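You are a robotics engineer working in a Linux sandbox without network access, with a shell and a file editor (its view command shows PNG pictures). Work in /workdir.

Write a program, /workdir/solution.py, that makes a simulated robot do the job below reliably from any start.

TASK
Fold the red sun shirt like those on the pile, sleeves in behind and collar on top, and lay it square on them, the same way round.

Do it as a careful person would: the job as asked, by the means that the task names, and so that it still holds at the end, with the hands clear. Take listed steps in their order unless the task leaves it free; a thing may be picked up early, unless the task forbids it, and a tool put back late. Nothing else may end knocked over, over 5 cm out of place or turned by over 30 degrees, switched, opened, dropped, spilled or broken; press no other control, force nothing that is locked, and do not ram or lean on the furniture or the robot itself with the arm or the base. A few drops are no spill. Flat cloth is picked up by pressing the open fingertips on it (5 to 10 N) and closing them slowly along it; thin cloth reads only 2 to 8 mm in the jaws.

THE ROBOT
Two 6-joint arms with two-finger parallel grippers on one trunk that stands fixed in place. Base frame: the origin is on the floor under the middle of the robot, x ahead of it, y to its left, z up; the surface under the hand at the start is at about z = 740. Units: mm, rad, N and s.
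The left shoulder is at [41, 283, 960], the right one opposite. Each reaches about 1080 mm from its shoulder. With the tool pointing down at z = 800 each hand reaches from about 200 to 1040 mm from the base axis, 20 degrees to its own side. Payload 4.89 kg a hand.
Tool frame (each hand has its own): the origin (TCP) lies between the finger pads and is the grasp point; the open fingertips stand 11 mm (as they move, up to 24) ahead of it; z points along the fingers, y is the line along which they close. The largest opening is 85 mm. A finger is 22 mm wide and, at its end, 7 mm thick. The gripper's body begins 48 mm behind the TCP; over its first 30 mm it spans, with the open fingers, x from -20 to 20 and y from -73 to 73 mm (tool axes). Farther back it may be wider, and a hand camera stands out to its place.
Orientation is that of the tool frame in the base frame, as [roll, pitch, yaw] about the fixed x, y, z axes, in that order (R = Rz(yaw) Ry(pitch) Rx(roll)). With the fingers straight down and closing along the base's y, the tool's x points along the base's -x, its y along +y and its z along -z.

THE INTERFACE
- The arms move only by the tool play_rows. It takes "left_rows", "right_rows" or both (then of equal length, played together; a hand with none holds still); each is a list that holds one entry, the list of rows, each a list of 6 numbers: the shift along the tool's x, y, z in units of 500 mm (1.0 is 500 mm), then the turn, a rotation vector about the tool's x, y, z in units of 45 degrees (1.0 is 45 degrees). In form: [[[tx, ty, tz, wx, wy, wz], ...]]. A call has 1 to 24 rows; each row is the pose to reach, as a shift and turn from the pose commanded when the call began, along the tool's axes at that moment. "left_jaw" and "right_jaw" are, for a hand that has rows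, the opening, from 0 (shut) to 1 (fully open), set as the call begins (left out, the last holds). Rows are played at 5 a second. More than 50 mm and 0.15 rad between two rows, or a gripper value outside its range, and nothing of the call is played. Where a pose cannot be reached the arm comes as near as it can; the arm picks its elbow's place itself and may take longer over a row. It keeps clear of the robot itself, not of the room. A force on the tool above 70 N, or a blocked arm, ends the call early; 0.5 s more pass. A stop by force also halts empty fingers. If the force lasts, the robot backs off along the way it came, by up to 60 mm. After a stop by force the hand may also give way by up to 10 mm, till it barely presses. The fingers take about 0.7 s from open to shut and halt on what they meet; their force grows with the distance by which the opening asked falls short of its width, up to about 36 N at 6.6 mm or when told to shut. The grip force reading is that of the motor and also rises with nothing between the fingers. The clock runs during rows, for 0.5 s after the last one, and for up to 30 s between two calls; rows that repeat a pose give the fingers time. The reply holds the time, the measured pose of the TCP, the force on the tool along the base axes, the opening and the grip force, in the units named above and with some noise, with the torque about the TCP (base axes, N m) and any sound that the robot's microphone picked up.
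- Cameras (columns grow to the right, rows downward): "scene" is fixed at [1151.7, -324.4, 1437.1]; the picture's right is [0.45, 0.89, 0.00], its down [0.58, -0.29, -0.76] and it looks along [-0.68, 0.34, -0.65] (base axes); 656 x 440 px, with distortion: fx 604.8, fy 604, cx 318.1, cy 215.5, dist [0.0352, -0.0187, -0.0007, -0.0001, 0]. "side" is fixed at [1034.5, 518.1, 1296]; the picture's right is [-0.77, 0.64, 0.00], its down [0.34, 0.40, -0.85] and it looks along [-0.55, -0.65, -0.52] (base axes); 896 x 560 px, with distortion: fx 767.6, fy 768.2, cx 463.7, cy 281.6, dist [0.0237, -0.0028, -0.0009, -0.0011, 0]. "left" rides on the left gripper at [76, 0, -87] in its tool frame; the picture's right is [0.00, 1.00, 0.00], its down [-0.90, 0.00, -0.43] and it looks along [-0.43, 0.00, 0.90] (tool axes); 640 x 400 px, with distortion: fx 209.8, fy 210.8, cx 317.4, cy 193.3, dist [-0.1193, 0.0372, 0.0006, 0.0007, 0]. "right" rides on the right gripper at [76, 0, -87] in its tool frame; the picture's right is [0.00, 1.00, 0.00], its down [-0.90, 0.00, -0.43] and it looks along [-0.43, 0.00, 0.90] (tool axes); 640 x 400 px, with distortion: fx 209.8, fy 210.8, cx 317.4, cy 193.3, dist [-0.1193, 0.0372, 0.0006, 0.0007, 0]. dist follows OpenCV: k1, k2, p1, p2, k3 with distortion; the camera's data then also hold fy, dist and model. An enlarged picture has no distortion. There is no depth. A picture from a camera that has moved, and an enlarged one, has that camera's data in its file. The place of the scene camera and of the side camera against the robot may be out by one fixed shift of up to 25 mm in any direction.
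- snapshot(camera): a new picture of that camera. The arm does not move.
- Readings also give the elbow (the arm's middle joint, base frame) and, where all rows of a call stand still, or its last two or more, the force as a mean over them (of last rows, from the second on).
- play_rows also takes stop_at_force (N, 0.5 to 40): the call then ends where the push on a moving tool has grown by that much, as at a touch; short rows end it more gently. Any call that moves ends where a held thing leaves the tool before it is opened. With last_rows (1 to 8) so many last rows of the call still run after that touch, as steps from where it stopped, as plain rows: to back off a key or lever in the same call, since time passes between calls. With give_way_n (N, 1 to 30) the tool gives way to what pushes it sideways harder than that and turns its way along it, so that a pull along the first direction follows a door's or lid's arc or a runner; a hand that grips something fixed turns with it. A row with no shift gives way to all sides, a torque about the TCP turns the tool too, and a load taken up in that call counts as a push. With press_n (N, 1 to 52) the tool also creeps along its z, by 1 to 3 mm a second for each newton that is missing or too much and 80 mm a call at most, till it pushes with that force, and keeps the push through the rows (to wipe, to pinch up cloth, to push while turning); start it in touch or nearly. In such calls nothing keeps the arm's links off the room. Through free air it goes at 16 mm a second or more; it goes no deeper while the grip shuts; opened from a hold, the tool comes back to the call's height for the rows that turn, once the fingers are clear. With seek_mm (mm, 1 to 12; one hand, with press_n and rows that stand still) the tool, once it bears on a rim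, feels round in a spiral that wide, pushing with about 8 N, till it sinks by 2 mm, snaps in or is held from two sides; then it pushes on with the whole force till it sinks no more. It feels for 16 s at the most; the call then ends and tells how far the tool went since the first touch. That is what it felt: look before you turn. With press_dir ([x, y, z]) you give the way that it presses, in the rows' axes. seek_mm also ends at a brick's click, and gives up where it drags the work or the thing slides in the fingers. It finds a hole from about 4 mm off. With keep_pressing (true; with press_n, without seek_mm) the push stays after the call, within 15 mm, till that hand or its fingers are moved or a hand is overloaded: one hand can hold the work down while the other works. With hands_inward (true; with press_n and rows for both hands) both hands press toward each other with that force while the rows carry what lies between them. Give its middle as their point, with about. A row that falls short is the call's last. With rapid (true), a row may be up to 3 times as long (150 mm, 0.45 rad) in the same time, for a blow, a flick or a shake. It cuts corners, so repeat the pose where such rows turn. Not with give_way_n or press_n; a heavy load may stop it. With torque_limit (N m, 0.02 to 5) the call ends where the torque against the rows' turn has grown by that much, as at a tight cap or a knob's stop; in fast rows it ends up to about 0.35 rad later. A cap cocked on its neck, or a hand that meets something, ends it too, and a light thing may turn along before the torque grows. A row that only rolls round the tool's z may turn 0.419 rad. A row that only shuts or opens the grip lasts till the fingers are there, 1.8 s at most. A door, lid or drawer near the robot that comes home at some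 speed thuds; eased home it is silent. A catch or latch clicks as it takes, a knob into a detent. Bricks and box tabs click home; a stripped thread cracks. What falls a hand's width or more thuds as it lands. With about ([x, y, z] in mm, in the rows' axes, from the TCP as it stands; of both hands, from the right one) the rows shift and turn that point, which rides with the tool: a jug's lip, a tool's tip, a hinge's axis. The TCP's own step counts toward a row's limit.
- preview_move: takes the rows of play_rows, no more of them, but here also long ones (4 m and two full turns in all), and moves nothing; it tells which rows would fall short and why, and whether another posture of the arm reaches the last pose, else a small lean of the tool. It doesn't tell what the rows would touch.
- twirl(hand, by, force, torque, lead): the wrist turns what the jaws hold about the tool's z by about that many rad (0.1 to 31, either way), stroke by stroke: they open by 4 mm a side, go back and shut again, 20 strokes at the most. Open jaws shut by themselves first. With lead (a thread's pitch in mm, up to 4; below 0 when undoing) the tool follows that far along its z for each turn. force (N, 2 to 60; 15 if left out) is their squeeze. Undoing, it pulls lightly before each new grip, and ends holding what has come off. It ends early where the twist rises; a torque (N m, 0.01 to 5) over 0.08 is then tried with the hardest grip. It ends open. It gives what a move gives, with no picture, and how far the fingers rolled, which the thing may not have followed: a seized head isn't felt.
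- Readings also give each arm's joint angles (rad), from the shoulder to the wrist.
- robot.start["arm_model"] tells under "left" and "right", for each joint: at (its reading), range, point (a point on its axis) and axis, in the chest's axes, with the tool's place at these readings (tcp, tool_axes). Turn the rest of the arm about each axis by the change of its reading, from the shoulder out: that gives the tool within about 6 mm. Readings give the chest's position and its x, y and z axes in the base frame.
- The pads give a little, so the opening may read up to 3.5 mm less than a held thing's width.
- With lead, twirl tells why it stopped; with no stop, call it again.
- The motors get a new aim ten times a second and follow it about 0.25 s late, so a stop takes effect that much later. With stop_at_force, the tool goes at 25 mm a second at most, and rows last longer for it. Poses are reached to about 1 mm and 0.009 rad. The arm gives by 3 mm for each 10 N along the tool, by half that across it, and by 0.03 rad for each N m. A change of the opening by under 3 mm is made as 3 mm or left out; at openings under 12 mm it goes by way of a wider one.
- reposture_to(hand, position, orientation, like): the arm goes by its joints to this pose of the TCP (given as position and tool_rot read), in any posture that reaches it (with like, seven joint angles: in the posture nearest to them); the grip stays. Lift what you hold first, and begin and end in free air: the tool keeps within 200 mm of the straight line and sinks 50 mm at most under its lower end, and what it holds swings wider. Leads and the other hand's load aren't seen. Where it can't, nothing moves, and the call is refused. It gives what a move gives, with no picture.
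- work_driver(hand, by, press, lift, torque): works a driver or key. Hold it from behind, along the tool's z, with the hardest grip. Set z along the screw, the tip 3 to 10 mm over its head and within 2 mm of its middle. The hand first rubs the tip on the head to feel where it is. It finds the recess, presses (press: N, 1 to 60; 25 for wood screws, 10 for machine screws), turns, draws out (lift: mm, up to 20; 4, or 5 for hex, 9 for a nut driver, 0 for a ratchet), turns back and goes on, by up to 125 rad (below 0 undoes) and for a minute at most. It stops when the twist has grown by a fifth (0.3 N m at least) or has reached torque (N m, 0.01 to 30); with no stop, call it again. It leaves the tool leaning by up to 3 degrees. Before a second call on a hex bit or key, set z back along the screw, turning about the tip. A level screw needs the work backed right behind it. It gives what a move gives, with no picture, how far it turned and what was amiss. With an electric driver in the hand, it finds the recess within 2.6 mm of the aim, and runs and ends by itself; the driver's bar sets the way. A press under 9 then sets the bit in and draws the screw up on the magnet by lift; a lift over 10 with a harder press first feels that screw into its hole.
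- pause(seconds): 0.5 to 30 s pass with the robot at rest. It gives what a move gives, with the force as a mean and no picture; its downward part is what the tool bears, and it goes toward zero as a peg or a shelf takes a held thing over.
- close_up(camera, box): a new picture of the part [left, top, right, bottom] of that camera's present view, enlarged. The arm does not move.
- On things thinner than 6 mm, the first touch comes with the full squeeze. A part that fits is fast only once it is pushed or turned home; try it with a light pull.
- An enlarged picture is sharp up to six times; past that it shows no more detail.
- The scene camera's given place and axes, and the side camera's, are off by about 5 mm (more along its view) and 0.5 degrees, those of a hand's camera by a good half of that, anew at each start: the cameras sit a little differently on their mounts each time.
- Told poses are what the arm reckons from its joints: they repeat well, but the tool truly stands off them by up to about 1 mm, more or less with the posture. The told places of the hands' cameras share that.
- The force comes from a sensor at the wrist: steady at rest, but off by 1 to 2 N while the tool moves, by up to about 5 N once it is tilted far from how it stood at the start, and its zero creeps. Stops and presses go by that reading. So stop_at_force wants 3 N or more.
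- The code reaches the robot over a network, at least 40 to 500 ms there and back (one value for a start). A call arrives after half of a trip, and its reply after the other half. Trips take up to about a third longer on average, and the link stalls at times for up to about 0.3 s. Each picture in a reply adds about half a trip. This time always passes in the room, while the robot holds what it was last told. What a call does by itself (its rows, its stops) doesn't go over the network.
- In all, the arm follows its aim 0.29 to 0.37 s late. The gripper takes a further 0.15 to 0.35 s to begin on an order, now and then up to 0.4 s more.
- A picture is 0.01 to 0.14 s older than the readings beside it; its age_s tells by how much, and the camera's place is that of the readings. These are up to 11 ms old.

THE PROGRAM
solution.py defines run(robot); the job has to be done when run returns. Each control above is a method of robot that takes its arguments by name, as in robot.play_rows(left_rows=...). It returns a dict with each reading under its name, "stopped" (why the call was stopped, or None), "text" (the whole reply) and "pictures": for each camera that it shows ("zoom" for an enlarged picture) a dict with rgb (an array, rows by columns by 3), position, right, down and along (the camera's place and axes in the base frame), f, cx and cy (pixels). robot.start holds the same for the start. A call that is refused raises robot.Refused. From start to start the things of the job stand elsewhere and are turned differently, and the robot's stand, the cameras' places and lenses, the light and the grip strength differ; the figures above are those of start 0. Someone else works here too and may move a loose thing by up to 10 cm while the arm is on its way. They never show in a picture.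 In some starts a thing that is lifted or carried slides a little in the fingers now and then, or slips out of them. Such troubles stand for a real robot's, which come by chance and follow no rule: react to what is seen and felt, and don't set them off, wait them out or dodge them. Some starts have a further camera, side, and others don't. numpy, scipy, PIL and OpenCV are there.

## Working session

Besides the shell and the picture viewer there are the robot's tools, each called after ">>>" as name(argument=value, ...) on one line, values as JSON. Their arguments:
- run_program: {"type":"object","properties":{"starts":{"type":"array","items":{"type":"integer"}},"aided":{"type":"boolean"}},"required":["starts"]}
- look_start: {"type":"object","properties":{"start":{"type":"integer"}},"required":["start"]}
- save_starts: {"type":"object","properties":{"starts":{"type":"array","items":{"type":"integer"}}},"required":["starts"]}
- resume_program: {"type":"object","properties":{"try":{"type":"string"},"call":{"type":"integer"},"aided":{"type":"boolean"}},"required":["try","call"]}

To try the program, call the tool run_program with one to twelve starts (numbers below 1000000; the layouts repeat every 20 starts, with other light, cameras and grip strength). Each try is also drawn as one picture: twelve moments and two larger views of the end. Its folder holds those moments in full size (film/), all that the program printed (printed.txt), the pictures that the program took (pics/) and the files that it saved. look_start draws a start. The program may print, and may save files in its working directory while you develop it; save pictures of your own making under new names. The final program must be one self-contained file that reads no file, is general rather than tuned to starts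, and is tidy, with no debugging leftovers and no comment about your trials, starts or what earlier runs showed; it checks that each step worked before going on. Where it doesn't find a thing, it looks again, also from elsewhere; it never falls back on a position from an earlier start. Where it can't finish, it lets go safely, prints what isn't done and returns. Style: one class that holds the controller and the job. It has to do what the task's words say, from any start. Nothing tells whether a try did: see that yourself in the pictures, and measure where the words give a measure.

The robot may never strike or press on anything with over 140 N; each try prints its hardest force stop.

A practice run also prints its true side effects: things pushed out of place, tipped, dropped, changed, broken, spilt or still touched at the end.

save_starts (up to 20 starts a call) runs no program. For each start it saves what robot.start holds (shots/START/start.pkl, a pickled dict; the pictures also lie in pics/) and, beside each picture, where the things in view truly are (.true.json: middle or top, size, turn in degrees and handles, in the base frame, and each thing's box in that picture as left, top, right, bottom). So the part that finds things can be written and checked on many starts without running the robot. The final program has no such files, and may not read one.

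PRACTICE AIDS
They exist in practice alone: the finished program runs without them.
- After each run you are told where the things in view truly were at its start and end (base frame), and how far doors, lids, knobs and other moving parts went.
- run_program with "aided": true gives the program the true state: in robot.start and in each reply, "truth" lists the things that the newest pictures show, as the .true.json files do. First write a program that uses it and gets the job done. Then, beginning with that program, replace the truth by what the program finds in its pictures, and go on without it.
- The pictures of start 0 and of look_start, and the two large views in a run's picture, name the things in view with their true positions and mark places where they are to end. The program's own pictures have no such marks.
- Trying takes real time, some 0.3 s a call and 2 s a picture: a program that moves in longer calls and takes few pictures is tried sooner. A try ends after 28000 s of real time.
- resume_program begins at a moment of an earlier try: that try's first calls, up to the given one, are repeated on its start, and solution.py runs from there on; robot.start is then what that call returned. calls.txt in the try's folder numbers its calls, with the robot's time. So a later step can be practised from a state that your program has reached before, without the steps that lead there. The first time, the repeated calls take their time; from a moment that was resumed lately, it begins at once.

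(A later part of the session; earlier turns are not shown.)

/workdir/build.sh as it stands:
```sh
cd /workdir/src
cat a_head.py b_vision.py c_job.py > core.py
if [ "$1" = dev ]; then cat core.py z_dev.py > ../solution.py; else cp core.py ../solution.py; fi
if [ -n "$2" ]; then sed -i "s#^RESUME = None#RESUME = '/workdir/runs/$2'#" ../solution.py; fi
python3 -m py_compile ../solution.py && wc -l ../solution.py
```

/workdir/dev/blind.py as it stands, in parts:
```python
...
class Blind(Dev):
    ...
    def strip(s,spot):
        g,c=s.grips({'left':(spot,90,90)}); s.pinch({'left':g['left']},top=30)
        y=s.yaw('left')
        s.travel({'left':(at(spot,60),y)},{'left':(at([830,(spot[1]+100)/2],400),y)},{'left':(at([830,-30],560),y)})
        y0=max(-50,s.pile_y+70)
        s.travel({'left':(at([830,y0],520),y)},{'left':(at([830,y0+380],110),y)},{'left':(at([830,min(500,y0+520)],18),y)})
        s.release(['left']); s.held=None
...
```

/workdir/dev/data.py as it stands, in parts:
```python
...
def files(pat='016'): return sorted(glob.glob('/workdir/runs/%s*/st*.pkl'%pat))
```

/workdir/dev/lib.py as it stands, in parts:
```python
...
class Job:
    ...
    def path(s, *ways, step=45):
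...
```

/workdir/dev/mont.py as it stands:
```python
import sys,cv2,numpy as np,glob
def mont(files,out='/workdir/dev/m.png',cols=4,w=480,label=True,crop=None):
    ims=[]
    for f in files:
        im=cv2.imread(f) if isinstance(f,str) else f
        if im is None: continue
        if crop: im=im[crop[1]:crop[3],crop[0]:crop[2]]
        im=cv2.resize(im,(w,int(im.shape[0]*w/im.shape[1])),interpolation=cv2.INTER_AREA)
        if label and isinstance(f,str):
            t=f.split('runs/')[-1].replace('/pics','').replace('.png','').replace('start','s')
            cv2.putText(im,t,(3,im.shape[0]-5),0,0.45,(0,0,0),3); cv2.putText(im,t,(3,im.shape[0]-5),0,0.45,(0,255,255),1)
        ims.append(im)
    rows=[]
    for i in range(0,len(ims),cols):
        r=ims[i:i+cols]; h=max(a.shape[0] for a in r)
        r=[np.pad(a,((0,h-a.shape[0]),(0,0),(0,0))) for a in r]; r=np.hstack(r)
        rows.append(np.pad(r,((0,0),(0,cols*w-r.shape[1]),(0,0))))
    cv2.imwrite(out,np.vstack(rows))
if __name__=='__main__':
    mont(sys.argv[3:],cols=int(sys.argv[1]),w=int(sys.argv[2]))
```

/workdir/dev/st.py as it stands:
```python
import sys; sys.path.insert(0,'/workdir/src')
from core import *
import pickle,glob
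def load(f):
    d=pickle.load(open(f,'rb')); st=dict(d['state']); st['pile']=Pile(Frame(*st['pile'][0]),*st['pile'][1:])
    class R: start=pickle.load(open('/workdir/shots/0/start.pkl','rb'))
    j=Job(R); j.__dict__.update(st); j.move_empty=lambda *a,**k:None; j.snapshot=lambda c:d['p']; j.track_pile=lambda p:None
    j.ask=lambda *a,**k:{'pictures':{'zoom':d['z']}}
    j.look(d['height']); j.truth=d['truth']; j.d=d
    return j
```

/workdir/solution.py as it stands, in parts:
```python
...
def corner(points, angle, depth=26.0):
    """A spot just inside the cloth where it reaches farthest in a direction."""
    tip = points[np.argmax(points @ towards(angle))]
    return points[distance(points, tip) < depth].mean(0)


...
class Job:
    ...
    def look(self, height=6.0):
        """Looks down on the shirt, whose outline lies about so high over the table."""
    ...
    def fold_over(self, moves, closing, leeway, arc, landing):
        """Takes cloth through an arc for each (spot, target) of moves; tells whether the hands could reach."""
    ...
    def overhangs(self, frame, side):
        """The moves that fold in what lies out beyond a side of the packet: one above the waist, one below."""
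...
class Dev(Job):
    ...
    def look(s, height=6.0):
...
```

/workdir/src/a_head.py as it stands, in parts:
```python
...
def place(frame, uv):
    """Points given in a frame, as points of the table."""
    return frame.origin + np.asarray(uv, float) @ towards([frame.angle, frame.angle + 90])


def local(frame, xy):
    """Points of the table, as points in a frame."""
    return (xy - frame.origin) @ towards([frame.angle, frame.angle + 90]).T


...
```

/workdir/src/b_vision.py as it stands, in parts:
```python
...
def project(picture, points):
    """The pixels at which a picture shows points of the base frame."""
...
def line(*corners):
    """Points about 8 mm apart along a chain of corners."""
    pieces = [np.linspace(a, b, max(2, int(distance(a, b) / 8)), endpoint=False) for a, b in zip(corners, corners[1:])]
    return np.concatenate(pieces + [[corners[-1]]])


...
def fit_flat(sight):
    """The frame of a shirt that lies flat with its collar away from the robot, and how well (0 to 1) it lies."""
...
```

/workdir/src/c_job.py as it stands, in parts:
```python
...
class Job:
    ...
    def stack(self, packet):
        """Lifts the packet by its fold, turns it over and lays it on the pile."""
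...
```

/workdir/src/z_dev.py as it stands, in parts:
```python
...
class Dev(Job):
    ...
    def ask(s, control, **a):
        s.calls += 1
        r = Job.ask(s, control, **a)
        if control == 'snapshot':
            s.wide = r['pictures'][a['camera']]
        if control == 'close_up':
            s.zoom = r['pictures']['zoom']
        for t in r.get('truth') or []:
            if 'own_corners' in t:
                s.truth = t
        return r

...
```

View /workdir/runs/022_start4/film.png

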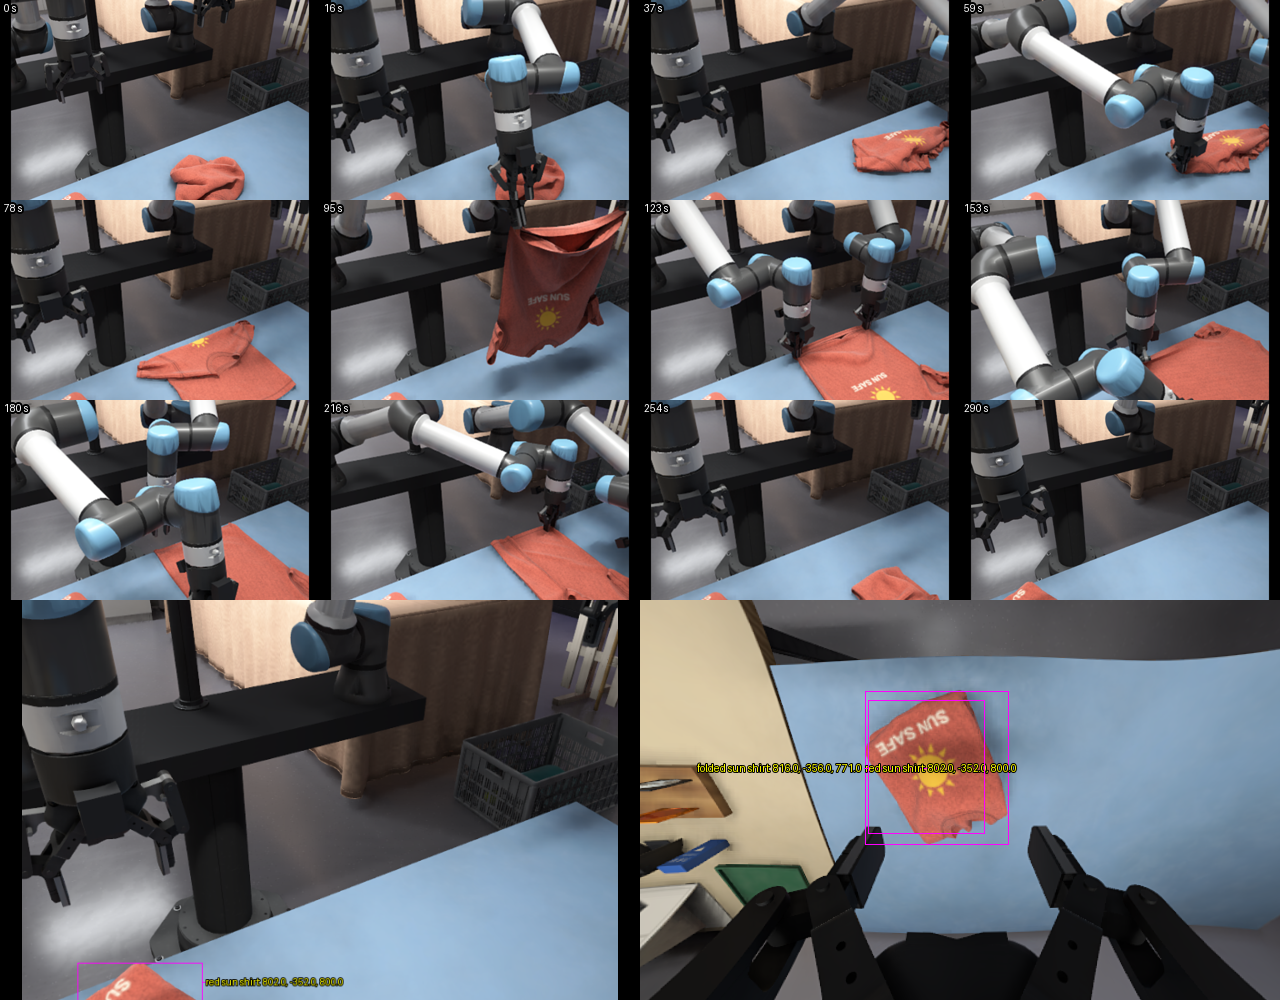

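```bash
cd /workdir; bash build.sh >/dev/null; bash build.sh dev; cat > dev/creases.py <<'EOF'
import sys; sys.path.insert(0,'/workdir/dev')
from st import *
run=sys.argv[1]
for d in sorted(glob.glob(f'/workdir/runs/{run}_start*'),key=lambda d:int(d.split('start')[1])):
    fs=sorted(glob.glob(d+'/[0-9]*_fold.png'))
    if not fs: continue
    n=[int(f.split('/')[-1][:2]) for f in fs]; print(d.split('/')[-1])
    j=load(d+'/st%02d.pkl'%(n[0]-1)); fr,fl=fit_flat(j.sight)
    for k in [n[0]-1]+n:
        j=load(d+'/st%02d.pkl'%k); u,v=local(fr,j.sight.points).T
        t=j.truth
        print('  ',k,' '.join('%d:[%4.0f %4.0f]'%(a,v[abs(u-a)<4].max(initial=-999),v[abs(u-a)<4].min(initial=999)) for a in (-15,-50,-110,-190,-300,-400) if (abs(u-a)<4).any()),'u %.0f..%.0f'%(u[abs(v)<60].min(),u.max()),'neck',np.round(local(fr,np.array(t['neck'][:2]))),'top',t['top_z']-740)
EOF
python3 dev/creases.py 022; grep -A22 "> fold_sides" runs/022_start4/log.txt | cut -c1-200
```

```text
1124 ../solution.py
022_start0
   7 -15:[ 109 -112] -50:[ 167 -179] -110:[ 194 -203] -190:[ 160 -157] -300:[ 161 -157] -400:[ 161 -154] u -420..14 neck [ 6. -7.] top 39.0
   8 -15:[  89  -79] -50:[ 157  -88] -110:[ 193  -85] -190:[ 148  -85] -300:[ 149  -85] -400:[ 154  -80] u -423..9 neck [  5. -18.] top 37.0
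   9 -15:[  74  -77] -50:[  80  -88] -110:[  82  -83] -190:[  85  -82] -300:[  79  -80] -400:[  77  -73] u -429..6 neck [  4. -19.] top 51.0
   10 -15:[  64  -70] -50:[  76  -82] -110:[  80  -88] -190:[  83  -85] u -237..-6 neck [ -7. -23.] top 67.0
022_start1
   7 -15:[ 114 -113] -50:[ 170 -178] -110:[ 187 -202] -190:[ 156 -156] -300:[ 156 -156] -400:[ 160 -157] u -417..9 neck [2. 1.] top 27.0
   8 -15:[ 106  -84] -50:[ 158  -88] -110:[ 181  -88] -190:[ 144  -84] -300:[ 147  -83] -400:[ 154  -79] u -427..13 neck [  6. -21.] top 36.0
   9 -15:[  51  -81] -50:[  54  -85] -110:[  58  -85] -190:[  66  -81] -300:[  73  -78] -400:[  77  -70] u -432..13 neck [  5. -19.] top 40.0
   10 -15:[  45  -75] -50:[  60  -88] -110:[  59  -86] -190:[  57  -94] u -226..-9 neck [-11. -15.] top 56.0
022_start4
   7 -15:[ 110 -115] -50:[ 187 -188] -110:[ 186 -210] -190:[ 159 -159] -300:[ 159 -156] -400:[ 153 -152] u -419..11 neck [-3.  2.] top 29.0
   8 -15:[  98  -90] -50:[ 179  -91] -110:[ 174  -92] -190:[ 149  -90] -300:[ 150  -94] -400:[ 145  -92] u -424..8 neck [ -6. -12.] top 30.0
   9 -15:[  80  -85] -50:[  80  -88] -110:[  79  -89] -190:[  78  -87] -300:[  78  -88] -400:[  75  -84] u -428..7 neck [-8. -9.] top 38.0
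   10 -15:[  45  -61] -50:[  80  -85] -110:[  79  -89] -190:[  75  -94] u -222..-14 neck [-25. -10.] top 56.0
022_start6
   8 -15:[ 115 -113] -50:[ 181 -191] -110:[ 183 -203] -190:[ 157 -155] -300:[ 159 -159] -400:[ 153 -158] u -417..15 neck [-1.  2.] top 26.0
   9 -15:[ 102  -93] -50:[ 169  -92] -110:[ 172  -92] -190:[ 144  -92] -300:[ 148  -89] -400:[ 145  -84] u -422..12 neck [ -0. -15.] top 29.0
   10 -15:[  69  -89] -50:[  70  -87] -110:[  72  -87] -190:[  73  -87] -300:[  75  -83] -400:[  72  -78] u -425..10 neck [ -2. -11.] top 45.0
   11 -15:[  70  -83] -50:[  73  -84] -110:[  72  -87] -190:[  72  -92] u -222..1 neck [ -9. -10.] top 63.0
022_start8
   6 -15:[ 112 -109] -50:[ 182 -179] -110:[ 187 -207] -190:[ 165 -161] -300:[ 158 -158] -400:[ 149 -155] u -426..11 neck [-2. -3.] top 26.0
   7 -15:[ 108  -64] -50:[ 179  -65] -110:[ 185  -67] -190:[ 160  -75] -300:[ 152  -84] -400:[ 142  -87] u -432..14 neck [-2. -9.] top 40.0
   8 -15:[  82  -52] -50:[  84  -56] -110:[  83  -60] -190:[  86  -69] -300:[  92  -82] -400:[  86  -83] u -432..19 neck [1. 5.] top 47.0
   9 -15:[  81  -52] -50:[  83  -62] -110:[  85  -64] -190:[  88  -70] u -232..8 neck [-6.  2.] top 77.0
022_start9
   12 -15:[ 109 -109] -50:[ 168 -166] -110:[ 193 -193] -190:[ 162 -157] -300:[ 158 -156] -400:[ 144 -147] u -420..13 neck [-0. -5.] top 29.0
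   13 -15:[ 100  -66] -50:[ 163  -65] -110:[ 190  -67] -190:[ 158  -71] -300:[ 153  -76] -400:[ 139  -78] u -424..9 neck [ -2. -10.] top 41.0
   14 -15:[  91  -46] -50:[  92  -44] -110:[  94  -48] -190:[  95  -55] -300:[  96  -64] -400:[  83  -69] u -425..9 neck [-1. 10.] top 50.0
   15 -15:[  92  -44] -50:[  92  -44] -110:[  94  -59] -190:[  96  -64] u -224..8 neck [-2. 11.] top 70.0
022_start12
   6 -15:[ 115 -100] -50:[ 185 -173] -110:[ 189 -219] -190:[ 160 -161] -300:[ 157 -158] -400:[ 148 -159] u -419..13 neck [4. 1.] top 25.0
   7 -15:[ 106  -68] -50:[ 184  -77] -110:[ 189  -77] -190:[ 159  -80] -300:[ 154  -83] -400:[ 145  -83] u -422..9 neck [ 2. -2.] top 43.0
   8 -15:[  75  -59] -50:[  78  -70] -110:[  81  -69] -190:[  83  -73] -300:[  87  -76] -400:[  87  -75] u -424..11 neck [4. 7.] top 50.0
   9 -15:[  73  -59] -50:[  77  -70] -110:[  81  -72] -190:[  82  -80] u -230..8 neck [5. 4.] top 55.0
022_start14
   7 -15:[ 106 -109] -50:[ 172 -177] -110:[ 198 -202] -190:[ 162 -157] -300:[ 158 -157] -400:[ 158 -157] u -426..12 neck [ 2. -4.] top 26.0
   8 -15:[  90  -64] -50:[ 163  -69] -110:[ 196  -71] -190:[ 157  -74] -300:[ 152  -79] -400:[ 150  -77] u -427..5 neck [ -3. -10.] top 36.0
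   9 -15:[  82  -59] -50:[  83  -64] -110:[  84  -68] -190:[  86  -71] -300:[  85  -74] -400:[  82  -71] u -431..5 neck [-3. -5.] top 38.0
   10 -15:[  67  -59] -50:[  83  -64] -110:[  85  -68] -190:[  87  -73] u -223..-4 neck [-9. -6.] top 66.0
022_start16
   7 -15:[ 112 -105] -50:[ 175 -185] -110:[ 196 -218] -190:[ 162 -159] -300:[ 159 -159] -400:[ 154 -159] u -421..11 neck [ 2. -0.] top 26.0
   8 -15:[  96  -84] -50:[ 165  -83] -110:[ 193  -83] -190:[ 156  -83] -300:[ 150  -84] -400:[ 145  -86] u -428..6 neck [ 0. -5.] top 37.0
   9 -15:[  69  -81] -50:[  72  -81] -110:[  73  -80] -190:[  73  -81] -300:[  76  -80] -400:[  75  -81] u -432..6 neck [-1. -3.] top 47.0
   10 -15:[  57  -65] -50:[  72  -80] -110:[  75  -81] -190:[  70  -84] u -224..-7 neck [-12.  -4.] top 62.0
022_start19
   7 -15:[  99 -117] -50:[ 129 -198] -110:[ 154 -210] -190:[ 158 -153] -300:[ 153 -151] -400:[  53 -144] u -415..14 neck [ 6. 22.] top 35.0
   8 -15:[  95  -68] -50:[ 126  -73] -110:[ 152  -77] -190:[ 156  -81] -300:[ 152  -85] -400:[ 147  -81] u -417..10 neck [ 2. 18.] top 37.0
   9 -15:[  89  -60] -50:[  93  -67] -110:[  99  -72] -190:[  87  -75] -300:[  84  -77] -400:[  71  -65] u -417..11 neck [ 4. 25.] top 44.0
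   10 -15:[  68  -63] -50:[  87  -69] -110:[ 104  -74] -190:[  94  -72] u -222..-3 neck [-5. 17.] top 58.0
  > fold_sides [[[1064, 105], 0.6]]
  > fold_over [[[[973, -96], [971, 130]], [[656, -40], [655, 68]]], 90.6, 10, 0.8, 13]
    play 85 10  t 180.4 L [652, -41, 86] yaw-9 lean0 e5 w26.5 R [973, -96, 83] yaw1 lean20 e1 w26.0  real 4
    play 86 2  t 182.3 L [656, -41, 27] yaw-9 lean0 e1 w26.5 R [974, -96, 27] yaw1 lean20 e1 w26.0  real 9
    play 87 3 {'stop_at_force': 4} t 184.2 R [974, -97, 8] yaw1 lean20 e12 w26.0  real 13
    play 88 2 {'press_n': 6} t 186.3 R [974, -97, 7] yaw1 lean20 e1 w2.1  real 15
    play 89 3 {'stop_at_force': 4} t 188.2 L [656, -41, 4] yaw-9 lean0 e8 w26.5  real 16
    play 90 2 {'press_n': 6} t 189.9 L [657, -41, 4] yaw-9 lean0 e1 w2.3  real 18
    play 91 14  t 193.6 L [655, 68, 12] yaw-9 lean10 e3 w2.3 R [972, 130, 17] yaw1 lean51 e1 w2.1  real 38
    play 92 2  t 195.3 R [972, 130, 19] yaw1 lean51 e2 w36.3 L [655, 68, 12] yaw-9 lean10 e0 w36.3  real 17
    play 93 2  t 196.5 L [655, 68, 90] yaw-9 lean10 e0 w36.3 R [972, 130, 87] yaw1 lean51 e2 w35.9  real 10
    play 94 12  t 199.6 L [801, 202, 428] yaw0 lean8 e4 w85.3 R [758, -329, 248] yaw0 lean0 e3 w85.3  real 6
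LOOK 8 call 96 t 199.6 fold
  truth [[634, 68], [639, 239], [995, 242], [941, 117]] [1058, 93, 742] 0.69
  > fold_over [[[[998, 274], [997, 89]], [[659, 235], [659, 133]]], 89.6, 10, 0.8, 13]
    play 97 14  t 204.7 L [997, 271, 83] yaw-0 lean15 e4 w26.5 R [663, 235, 85] yaw10 lean0 e4 w26.0  real 5
    play 98 2  t 206.6 L [999, 275, 27] yaw-0 lean15 e1 w26.5 R [659, 236, 26] yaw10 lean0 e1 w26.0  real 7
    play 99 3 {'stop_at_force': 4} t 208.4 L [999, 275, 8] yaw-0 lean15 e12 w26.5  real 13
    play 100 2 {'press_n': 6} t 214.3 L [999, 275, 7] yaw-0 lean15 e1 w2.7  real 55
    play 101 3 {'stop_at_force': 4} t 216.3 R [659, 236, 3] yaw10 lean0 e7 w26.0  real 22
    play 102 2 {'press_n': 6} t 218.3 R [660, 235, 3] yaw10 lean0 e1 w3.1  real 28
    play 103 14  t 221.9 L [997, 90, 18] yaw-0 lean25 e1 w2.7 R [658, 134, 13] yaw10 lean2 e2 w3.1  real 31
    play 104 2  t 223.5 L [997, 90, 18] yaw-0 lean25 e1 w35.7 R [658, 134, 13] yaw10 lean2 e0 w35.9  real 16
```

```bash
cd /workdir; cat > dev/crop.py <<'EOF'
import sys; sys.path.insert(0,'/workdir/dev')
from st import *
from mont import mont
# crop.py u0 u1 v0 v1 mmpp cols  files...  (frame from fit_flat of the first state named before ':')
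u0,u1,v0,v1,s,cols=map(float,sys.argv[1:7]); ims=[]
for a in sys.argv[7:]:
    run,ns=a.split(':'); ns=ns.split(',')
    j=load('/workdir/runs/%s/st%02d.pkl'%(run,int(ns[0].strip('-')))); fr,fl=fit_flat(j.sight)
    for n in ns:
        if n.endswith('-'): continue
        d=pickle.load(open('/workdir/runs/%s/st%02d.pkl'%(run,int(n)),'rb'))
        uu,vv=np.meshgrid(np.arange(u1,u0,-s),np.arange(v1,v0,-s),indexing='ij'); xy=place(fr,np.stack([uu,vv],-1))
        px=project(d['z'],np.concatenate([xy,np.full(xy.shape[:2]+(1,),740+d['height'])],-1)).astype('f4')
        im=np.ascontiguousarray(cv2.remap(d['z']['rgb'],px[...,0],px[...,1],cv2.INTER_CUBIC)[...,::-1])
        if d['truth']:
            for c in d['truth']['own_corners']:
                u,v=local(fr,np.array(c[:2])); q=(int((v1-v)/s),int((u1-u)/s)); cv2.circle(im,q,4,(255,0,0),1); cv2.putText(im,'%d'%(c[2]-740),(q[0]+5,q[1]),0,.4,(255,255,255),1)
        cv2.putText(im,run+' '+n,(3,14),0,.5,(0,255,255),1); ims.append(im)
mont(ims,cols=int(cols),w=ims[0].shape[1])
EOF
python3 dev/crop.py -220 25 -250 250 0.75 3 022_start0:7 022_start1:7 022_start4:7 022_start6:8 022_start8:6 022_start9:12 022_start12:6 022_start14:7 022_start16:7
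```

```text
(no output)
```

View /workdir/dev/m.png

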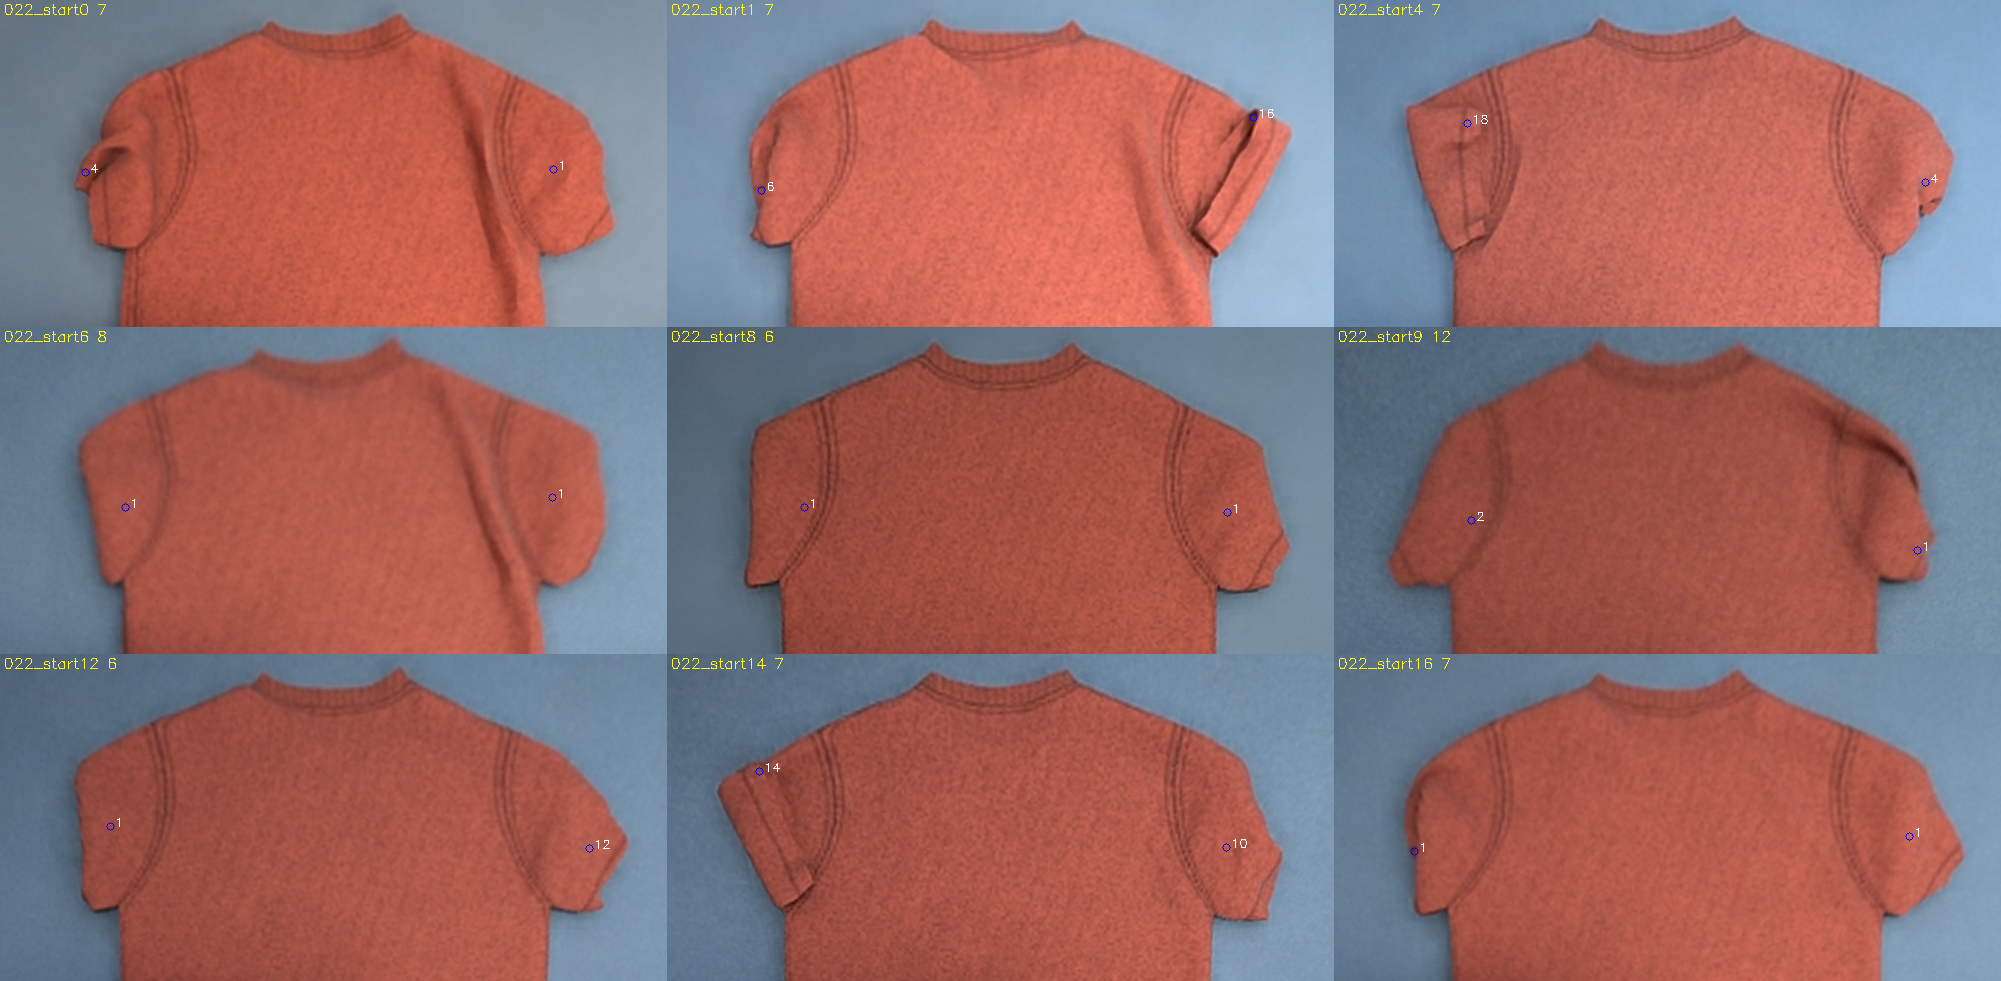

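```bash
cd /workdir
grep LOOK runs/022_start8/log.txt | cut -c1-80; grep "LOOK 7" runs/022_start4/log.txt | cut -c1-80; grep "LOOK 7" runs/022_start1/log.txt | cut -c1-80; grep "LOOK 6" runs/022_start12/log.txt | cut -c1-80; tail -5 runs/022_start8/calls.txt; ls runs/022_start*/pics/000_side.png
cat > dev/exp_a.py <<'EOF'

def _work(s):
    s.look()
    frame, _ = fit_flat(s.sight)
    for side in (-1, 1):
        c = 106
        hem = s.overhangs(frame, side)[-1][0]
        hu, hv = local(frame, hem) * [1, side]
        s.fold_over([place(frame, [(-70, side * 145), (-70, side * (2 * 100 - 145))]), place(frame, [(hu, side * hv), (hu, side * (2 * 98 - hv))])], frame.angle + 90, 10, 0.8, 15)
        s.look(8)
        uv = local(frame, s.sight.points) * [1, side]
        u, v = corner(uv[(uv[:, 1] > 110) & (uv[:, 0] > -235)], 85)
        s.fold_over([place(frame, [(u, side * v), (-115, side * (2 * c - 232))])], frame.angle + 90, 10, 0.8, 16)
        s.look(8)
Dev.work = _work
EOF
bash build.sh dev 022_start8/st06.pkl; cat dev/exp_a.py >> solution.py
```

```text
LOOK 2 call 13 t 16.4 None back flat -1.68 [900, 26] 20 sleeves [('0.07', [790, 
LOOK 3 call 24 t 47.5 strip front flat -1.77 [887, 346] 5 sleeves [('0.13', [787
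LOOK 4 call 39 t 86.8 pair back flat -0.14 [967, 212] 6 sleeves [('0.11', [949, 
LOOK 5 call 54 t 127.7 turn back flat 0.13 [1045, 201] -7 sleeves [('0.08', [996
LOOK 6 call 73 t 178.8 hem back flat 0.89 [1055, 151] -4 sleeves [('0.08', [638,
LOOK 7 call 85 t 205.8 fold
LOOK 8 call 97 t 234.1 fold
LOOK 9 call 109 t 271.6 fold
LOOK 7 call 84 t 176.6 hem back flat 0.91 [1064, 105] 1 sleeves [('0.11', [667, 
LOOK 7 call 84 t 196.8 hem back flat 0.91 [1054, 93] 1 sleeves [('0.08', [978, -
LOOK 6 call 69 t 169.3 hem back flat 0.92 [1054, 144] -2 sleeves [('0.08', [651,
119 308.1 s play_rows
120 308.4 s snapshot
121 310.5 s play_rows
122 310.9 s snapshot
123 314.1 s play_rows
runs/022_start0/pics/000_side.png
runs/022_start1/pics/000_side.png
runs/022_start12/pics/000_side.png
runs/022_start13/pics/000_side.png
runs/022_start14/pics/000_side.png
runs/022_start16/pics/000_side.png
runs/022_start19/pics/000_side.png
runs/022_start2/pics/000_side.png
runs/022_start4/pics/000_side.png
runs/022_start6/pics/000_side.png
runs/022_start8/pics/000_side.png
runs/022_start9/pics/000_side.png
1124 ../solution.py
```

>>> resume_program(try="022_start8", call=73, aided=true)

```text
start 8: the program ran to its end; ended at 304 s after 52 calls; force stops 0; side effects: none; picture: runs/023_start8/film.png
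truly, at the start (base frame, mm): red sun shirt middle [822.0, 9.0, 766.0], its own corners (two of the hem, then the upper outer ends) [[840.0, 1.0, 741.0], [806.0, 60.0, 741.0], [784.0, 96.0, 745.0], [888.0, -64.0, 741.0]], the middle of its top edge [822.0, 124.0, 741.0], 24% lying open; folded sun shirt middle [810.0, -255.0, 771.0], turned -63.0 degrees; folded sun shirt middle [823.0, -261.0, 750.0], turned -65.0 degrees
truly, at the end (base frame, mm): red sun shirt middle [859.0, 173.0, 748.0], its own corners (two of the hem, then the upper outer ends) [[634.0, 141.0, 753.0], [659.0, 261.0, 748.0], [950.0, 167.0, 765.0], [937.0, 178.0, 755.0]], the middle of its top edge [1058.0, 158.0, 742.0], 53% lying open; folded sun shirt middle [810.0, -255.0, 771.0], turned -63.0 degrees; folded sun shirt middle [823.0, -261.0, 750.0], turned -65.0 degrees
```

```bash
cd /workdir; grep -E "fold_over|truth|Trace|Error|TROUBLE|press_n" runs/023_start8/log.txt | cut -c1-160; python3 dev/crop.py -450 25 -250 250 1.0 4 023_start8:1,2,3,4,5 022_start8:6-,7,8; python3 - <<'EOF'
import pickle
for n in range(1,6): print(pickle.load(open('/workdir/runs/023_start8/st%02d.pkl'%n,'rb'))['truth']['top_z']-740)
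EOF
```

```text
  truth [[620, 37], [664, 311], [956, 305], [929, -11]] [1053, 148, 742] 0.92
  > fold_over [[[[975, 11], [981, 101]], [[647, 36], [653, 128]]], 85.8, 10, 0.8, 15]
    play 7 2 {'press_n': 6} t 192.1 L [976, 11, 7] yaw-14 lean25 e0 w1.9  real 9
    play 9 2 {'press_n': 6} t 196.8 R [647, 37, 4] yaw6 lean5 e0 w2.7  real 12
  truth [[629, 123], [667, 305], [956, 304], [924, 40]] [1053, 137, 742] 0.73
  > fold_over [[[[922, 34], [942, 179]]], 85.8, 10, 0.8, 16]
    play 19 2 {'press_n': 6} t 221.0 L [923, 35, 5] yaw-4 lean15 e2 w3.0  real 30
  truth [[630, 130], [667, 305], [956, 304], [934, 165]] [1053, 137, 742] 0.7
  > fold_over [[[[996, 301], [989, 211]], [[658, 305], [654, 251]]], 85.8, 10, 0.8, 15]
    play 29 2 {'press_n': 6} t 244.1 L [997, 301, 8] yaw-14 lean20 e1 w0.4  real 14
    play 33 2 {'press_n': 6} t 256.3 L [993, 296, 8] yaw-14 lean20 e0 w2.3  real 36
    play 35 2 {'press_n': 6} t 264.9 R [659, 305, 5] yaw6 lean15 e1 w3.0  real 36
  truth [[633, 143], [660, 260], [963, 282], [937, 174]] [1057, 149, 742] 0.57
  > fold_over [[[[959, 280], [939, 139]]], 85.8, 10, 0.8, 16]
    play 45 2 {'press_n': 6} t 289.6 L [960, 280, 5] yaw-4 lean5 e1 w4.6  real 37
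  truth [[634, 141], [659, 261], [950, 167], [937, 178]] [1058, 158, 742] 0.53
26.0
34.0
27.0
29.0
45.0
```

View /workdir/dev/m.png

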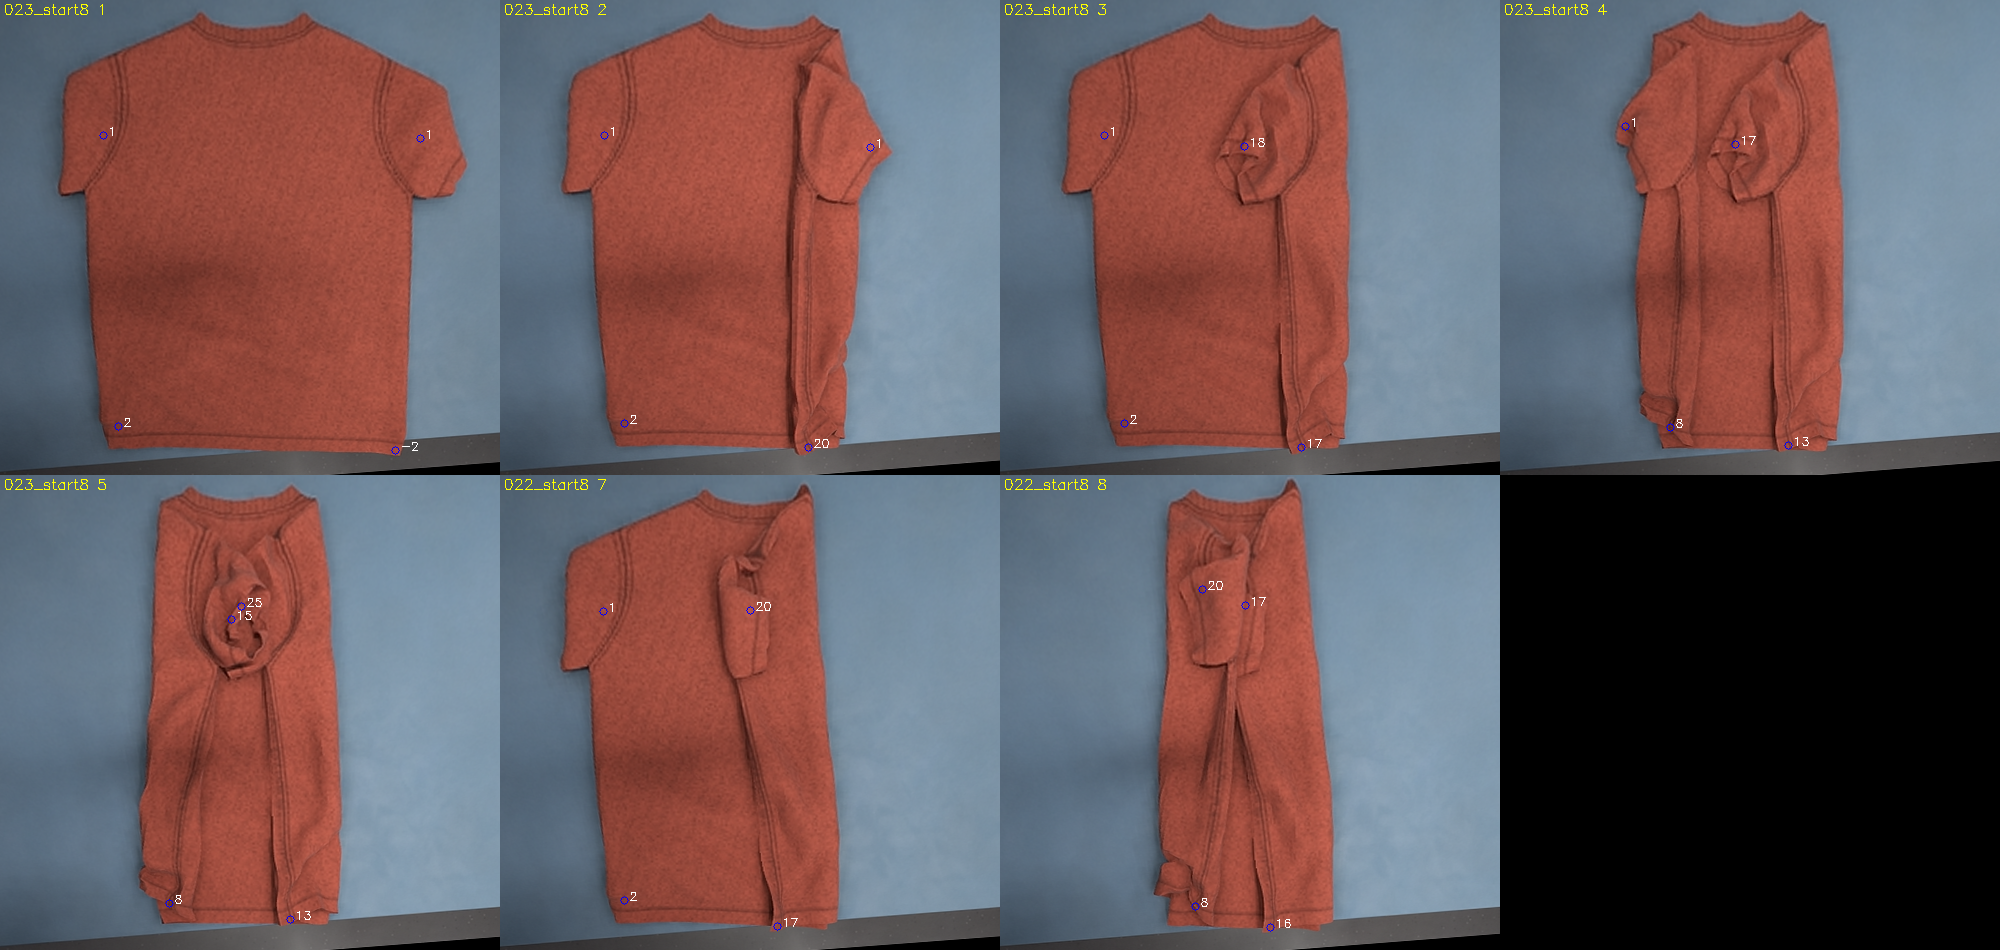

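```bash
cd /workdir; cat > dev/foldview.py <<'EOF'
import sys; sys.path.insert(0,'/workdir/dev')
from st import *
from mont import mont
import re,ast
# foldview.py cols mmpp u0 run_start...   each side fold: before (with pinch, target) and after
cols=int(sys.argv[1]); s=float(sys.argv[2]); u0=float(sys.argv[3]); u1,v0,v1=25,-230,230; ims=[]
for run in sys.argv[4:]:
    seq=[]; moves=[]
    for l in open('/workdir/runs/%s/log.txt'%run):
        if l.startswith('LOOK'): seq.append((int(l.split()[1]),'fold' in l,moves)); moves=[]
        if '> fold_over' in l: moves=ast.literal_eval(l.split('fold_over')[1])[0]
    first=[i for i,q in enumerate(seq) if q[1]][0]
    j=load('/workdir/runs/%s/st%02d.pkl'%(run,seq[first-1][0])); fr,fl=fit_flat(j.sight)
    for i in range(first-1,len(seq)):
        d=pickle.load(open('/workdir/runs/%s/st%02d.pkl'%(run,seq[i][0]),'rb'))
        uu,vv=np.meshgrid(np.arange(u1,u0,-s),np.arange(v1,v0,-s),indexing='ij'); xy=place(fr,np.stack([uu,vv],-1))
        px=project(d['z'],np.concatenate([xy,np.full(xy.shape[:2]+(1,),740+d['height'])],-1)).astype('f4')
        im=np.ascontiguousarray(cv2.remap(d['z']['rgb'],px[...,0],px[...,1],cv2.INTER_CUBIC)[...,::-1])
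        def q(p):
            u,v=local(fr,np.array(p[:2],float)); return (int((v1-v)/s),int((u1-u)/s))
        for v in (-94,94): cv2.line(im,q(place(fr,(20,v))),q(place(fr,(-440,v))),(0,200,0),1)
        for a,b in seq[i][2]: cv2.drawMarker(im,q(b),(255,255,0),0,8)
        if i+1<len(seq):
            for a,b in seq[i+1][2]: cv2.circle(im,q(a),4,(255,255,255),1)
        cv2.putText(im,'%s %d top %s'%(run,seq[i][0],d['truth'] and d['truth']['top_z']-740),(3,14),0,.5,(0,255,255),1); ims.append(im)
mont(ims,cols=cols,w=ims[0].shape[1])
EOF
python3 dev/foldview.py 4 0.92 -260 022_start4 022_start6 022_start9 022_start12 022_start14
```

```text
(no output)
```

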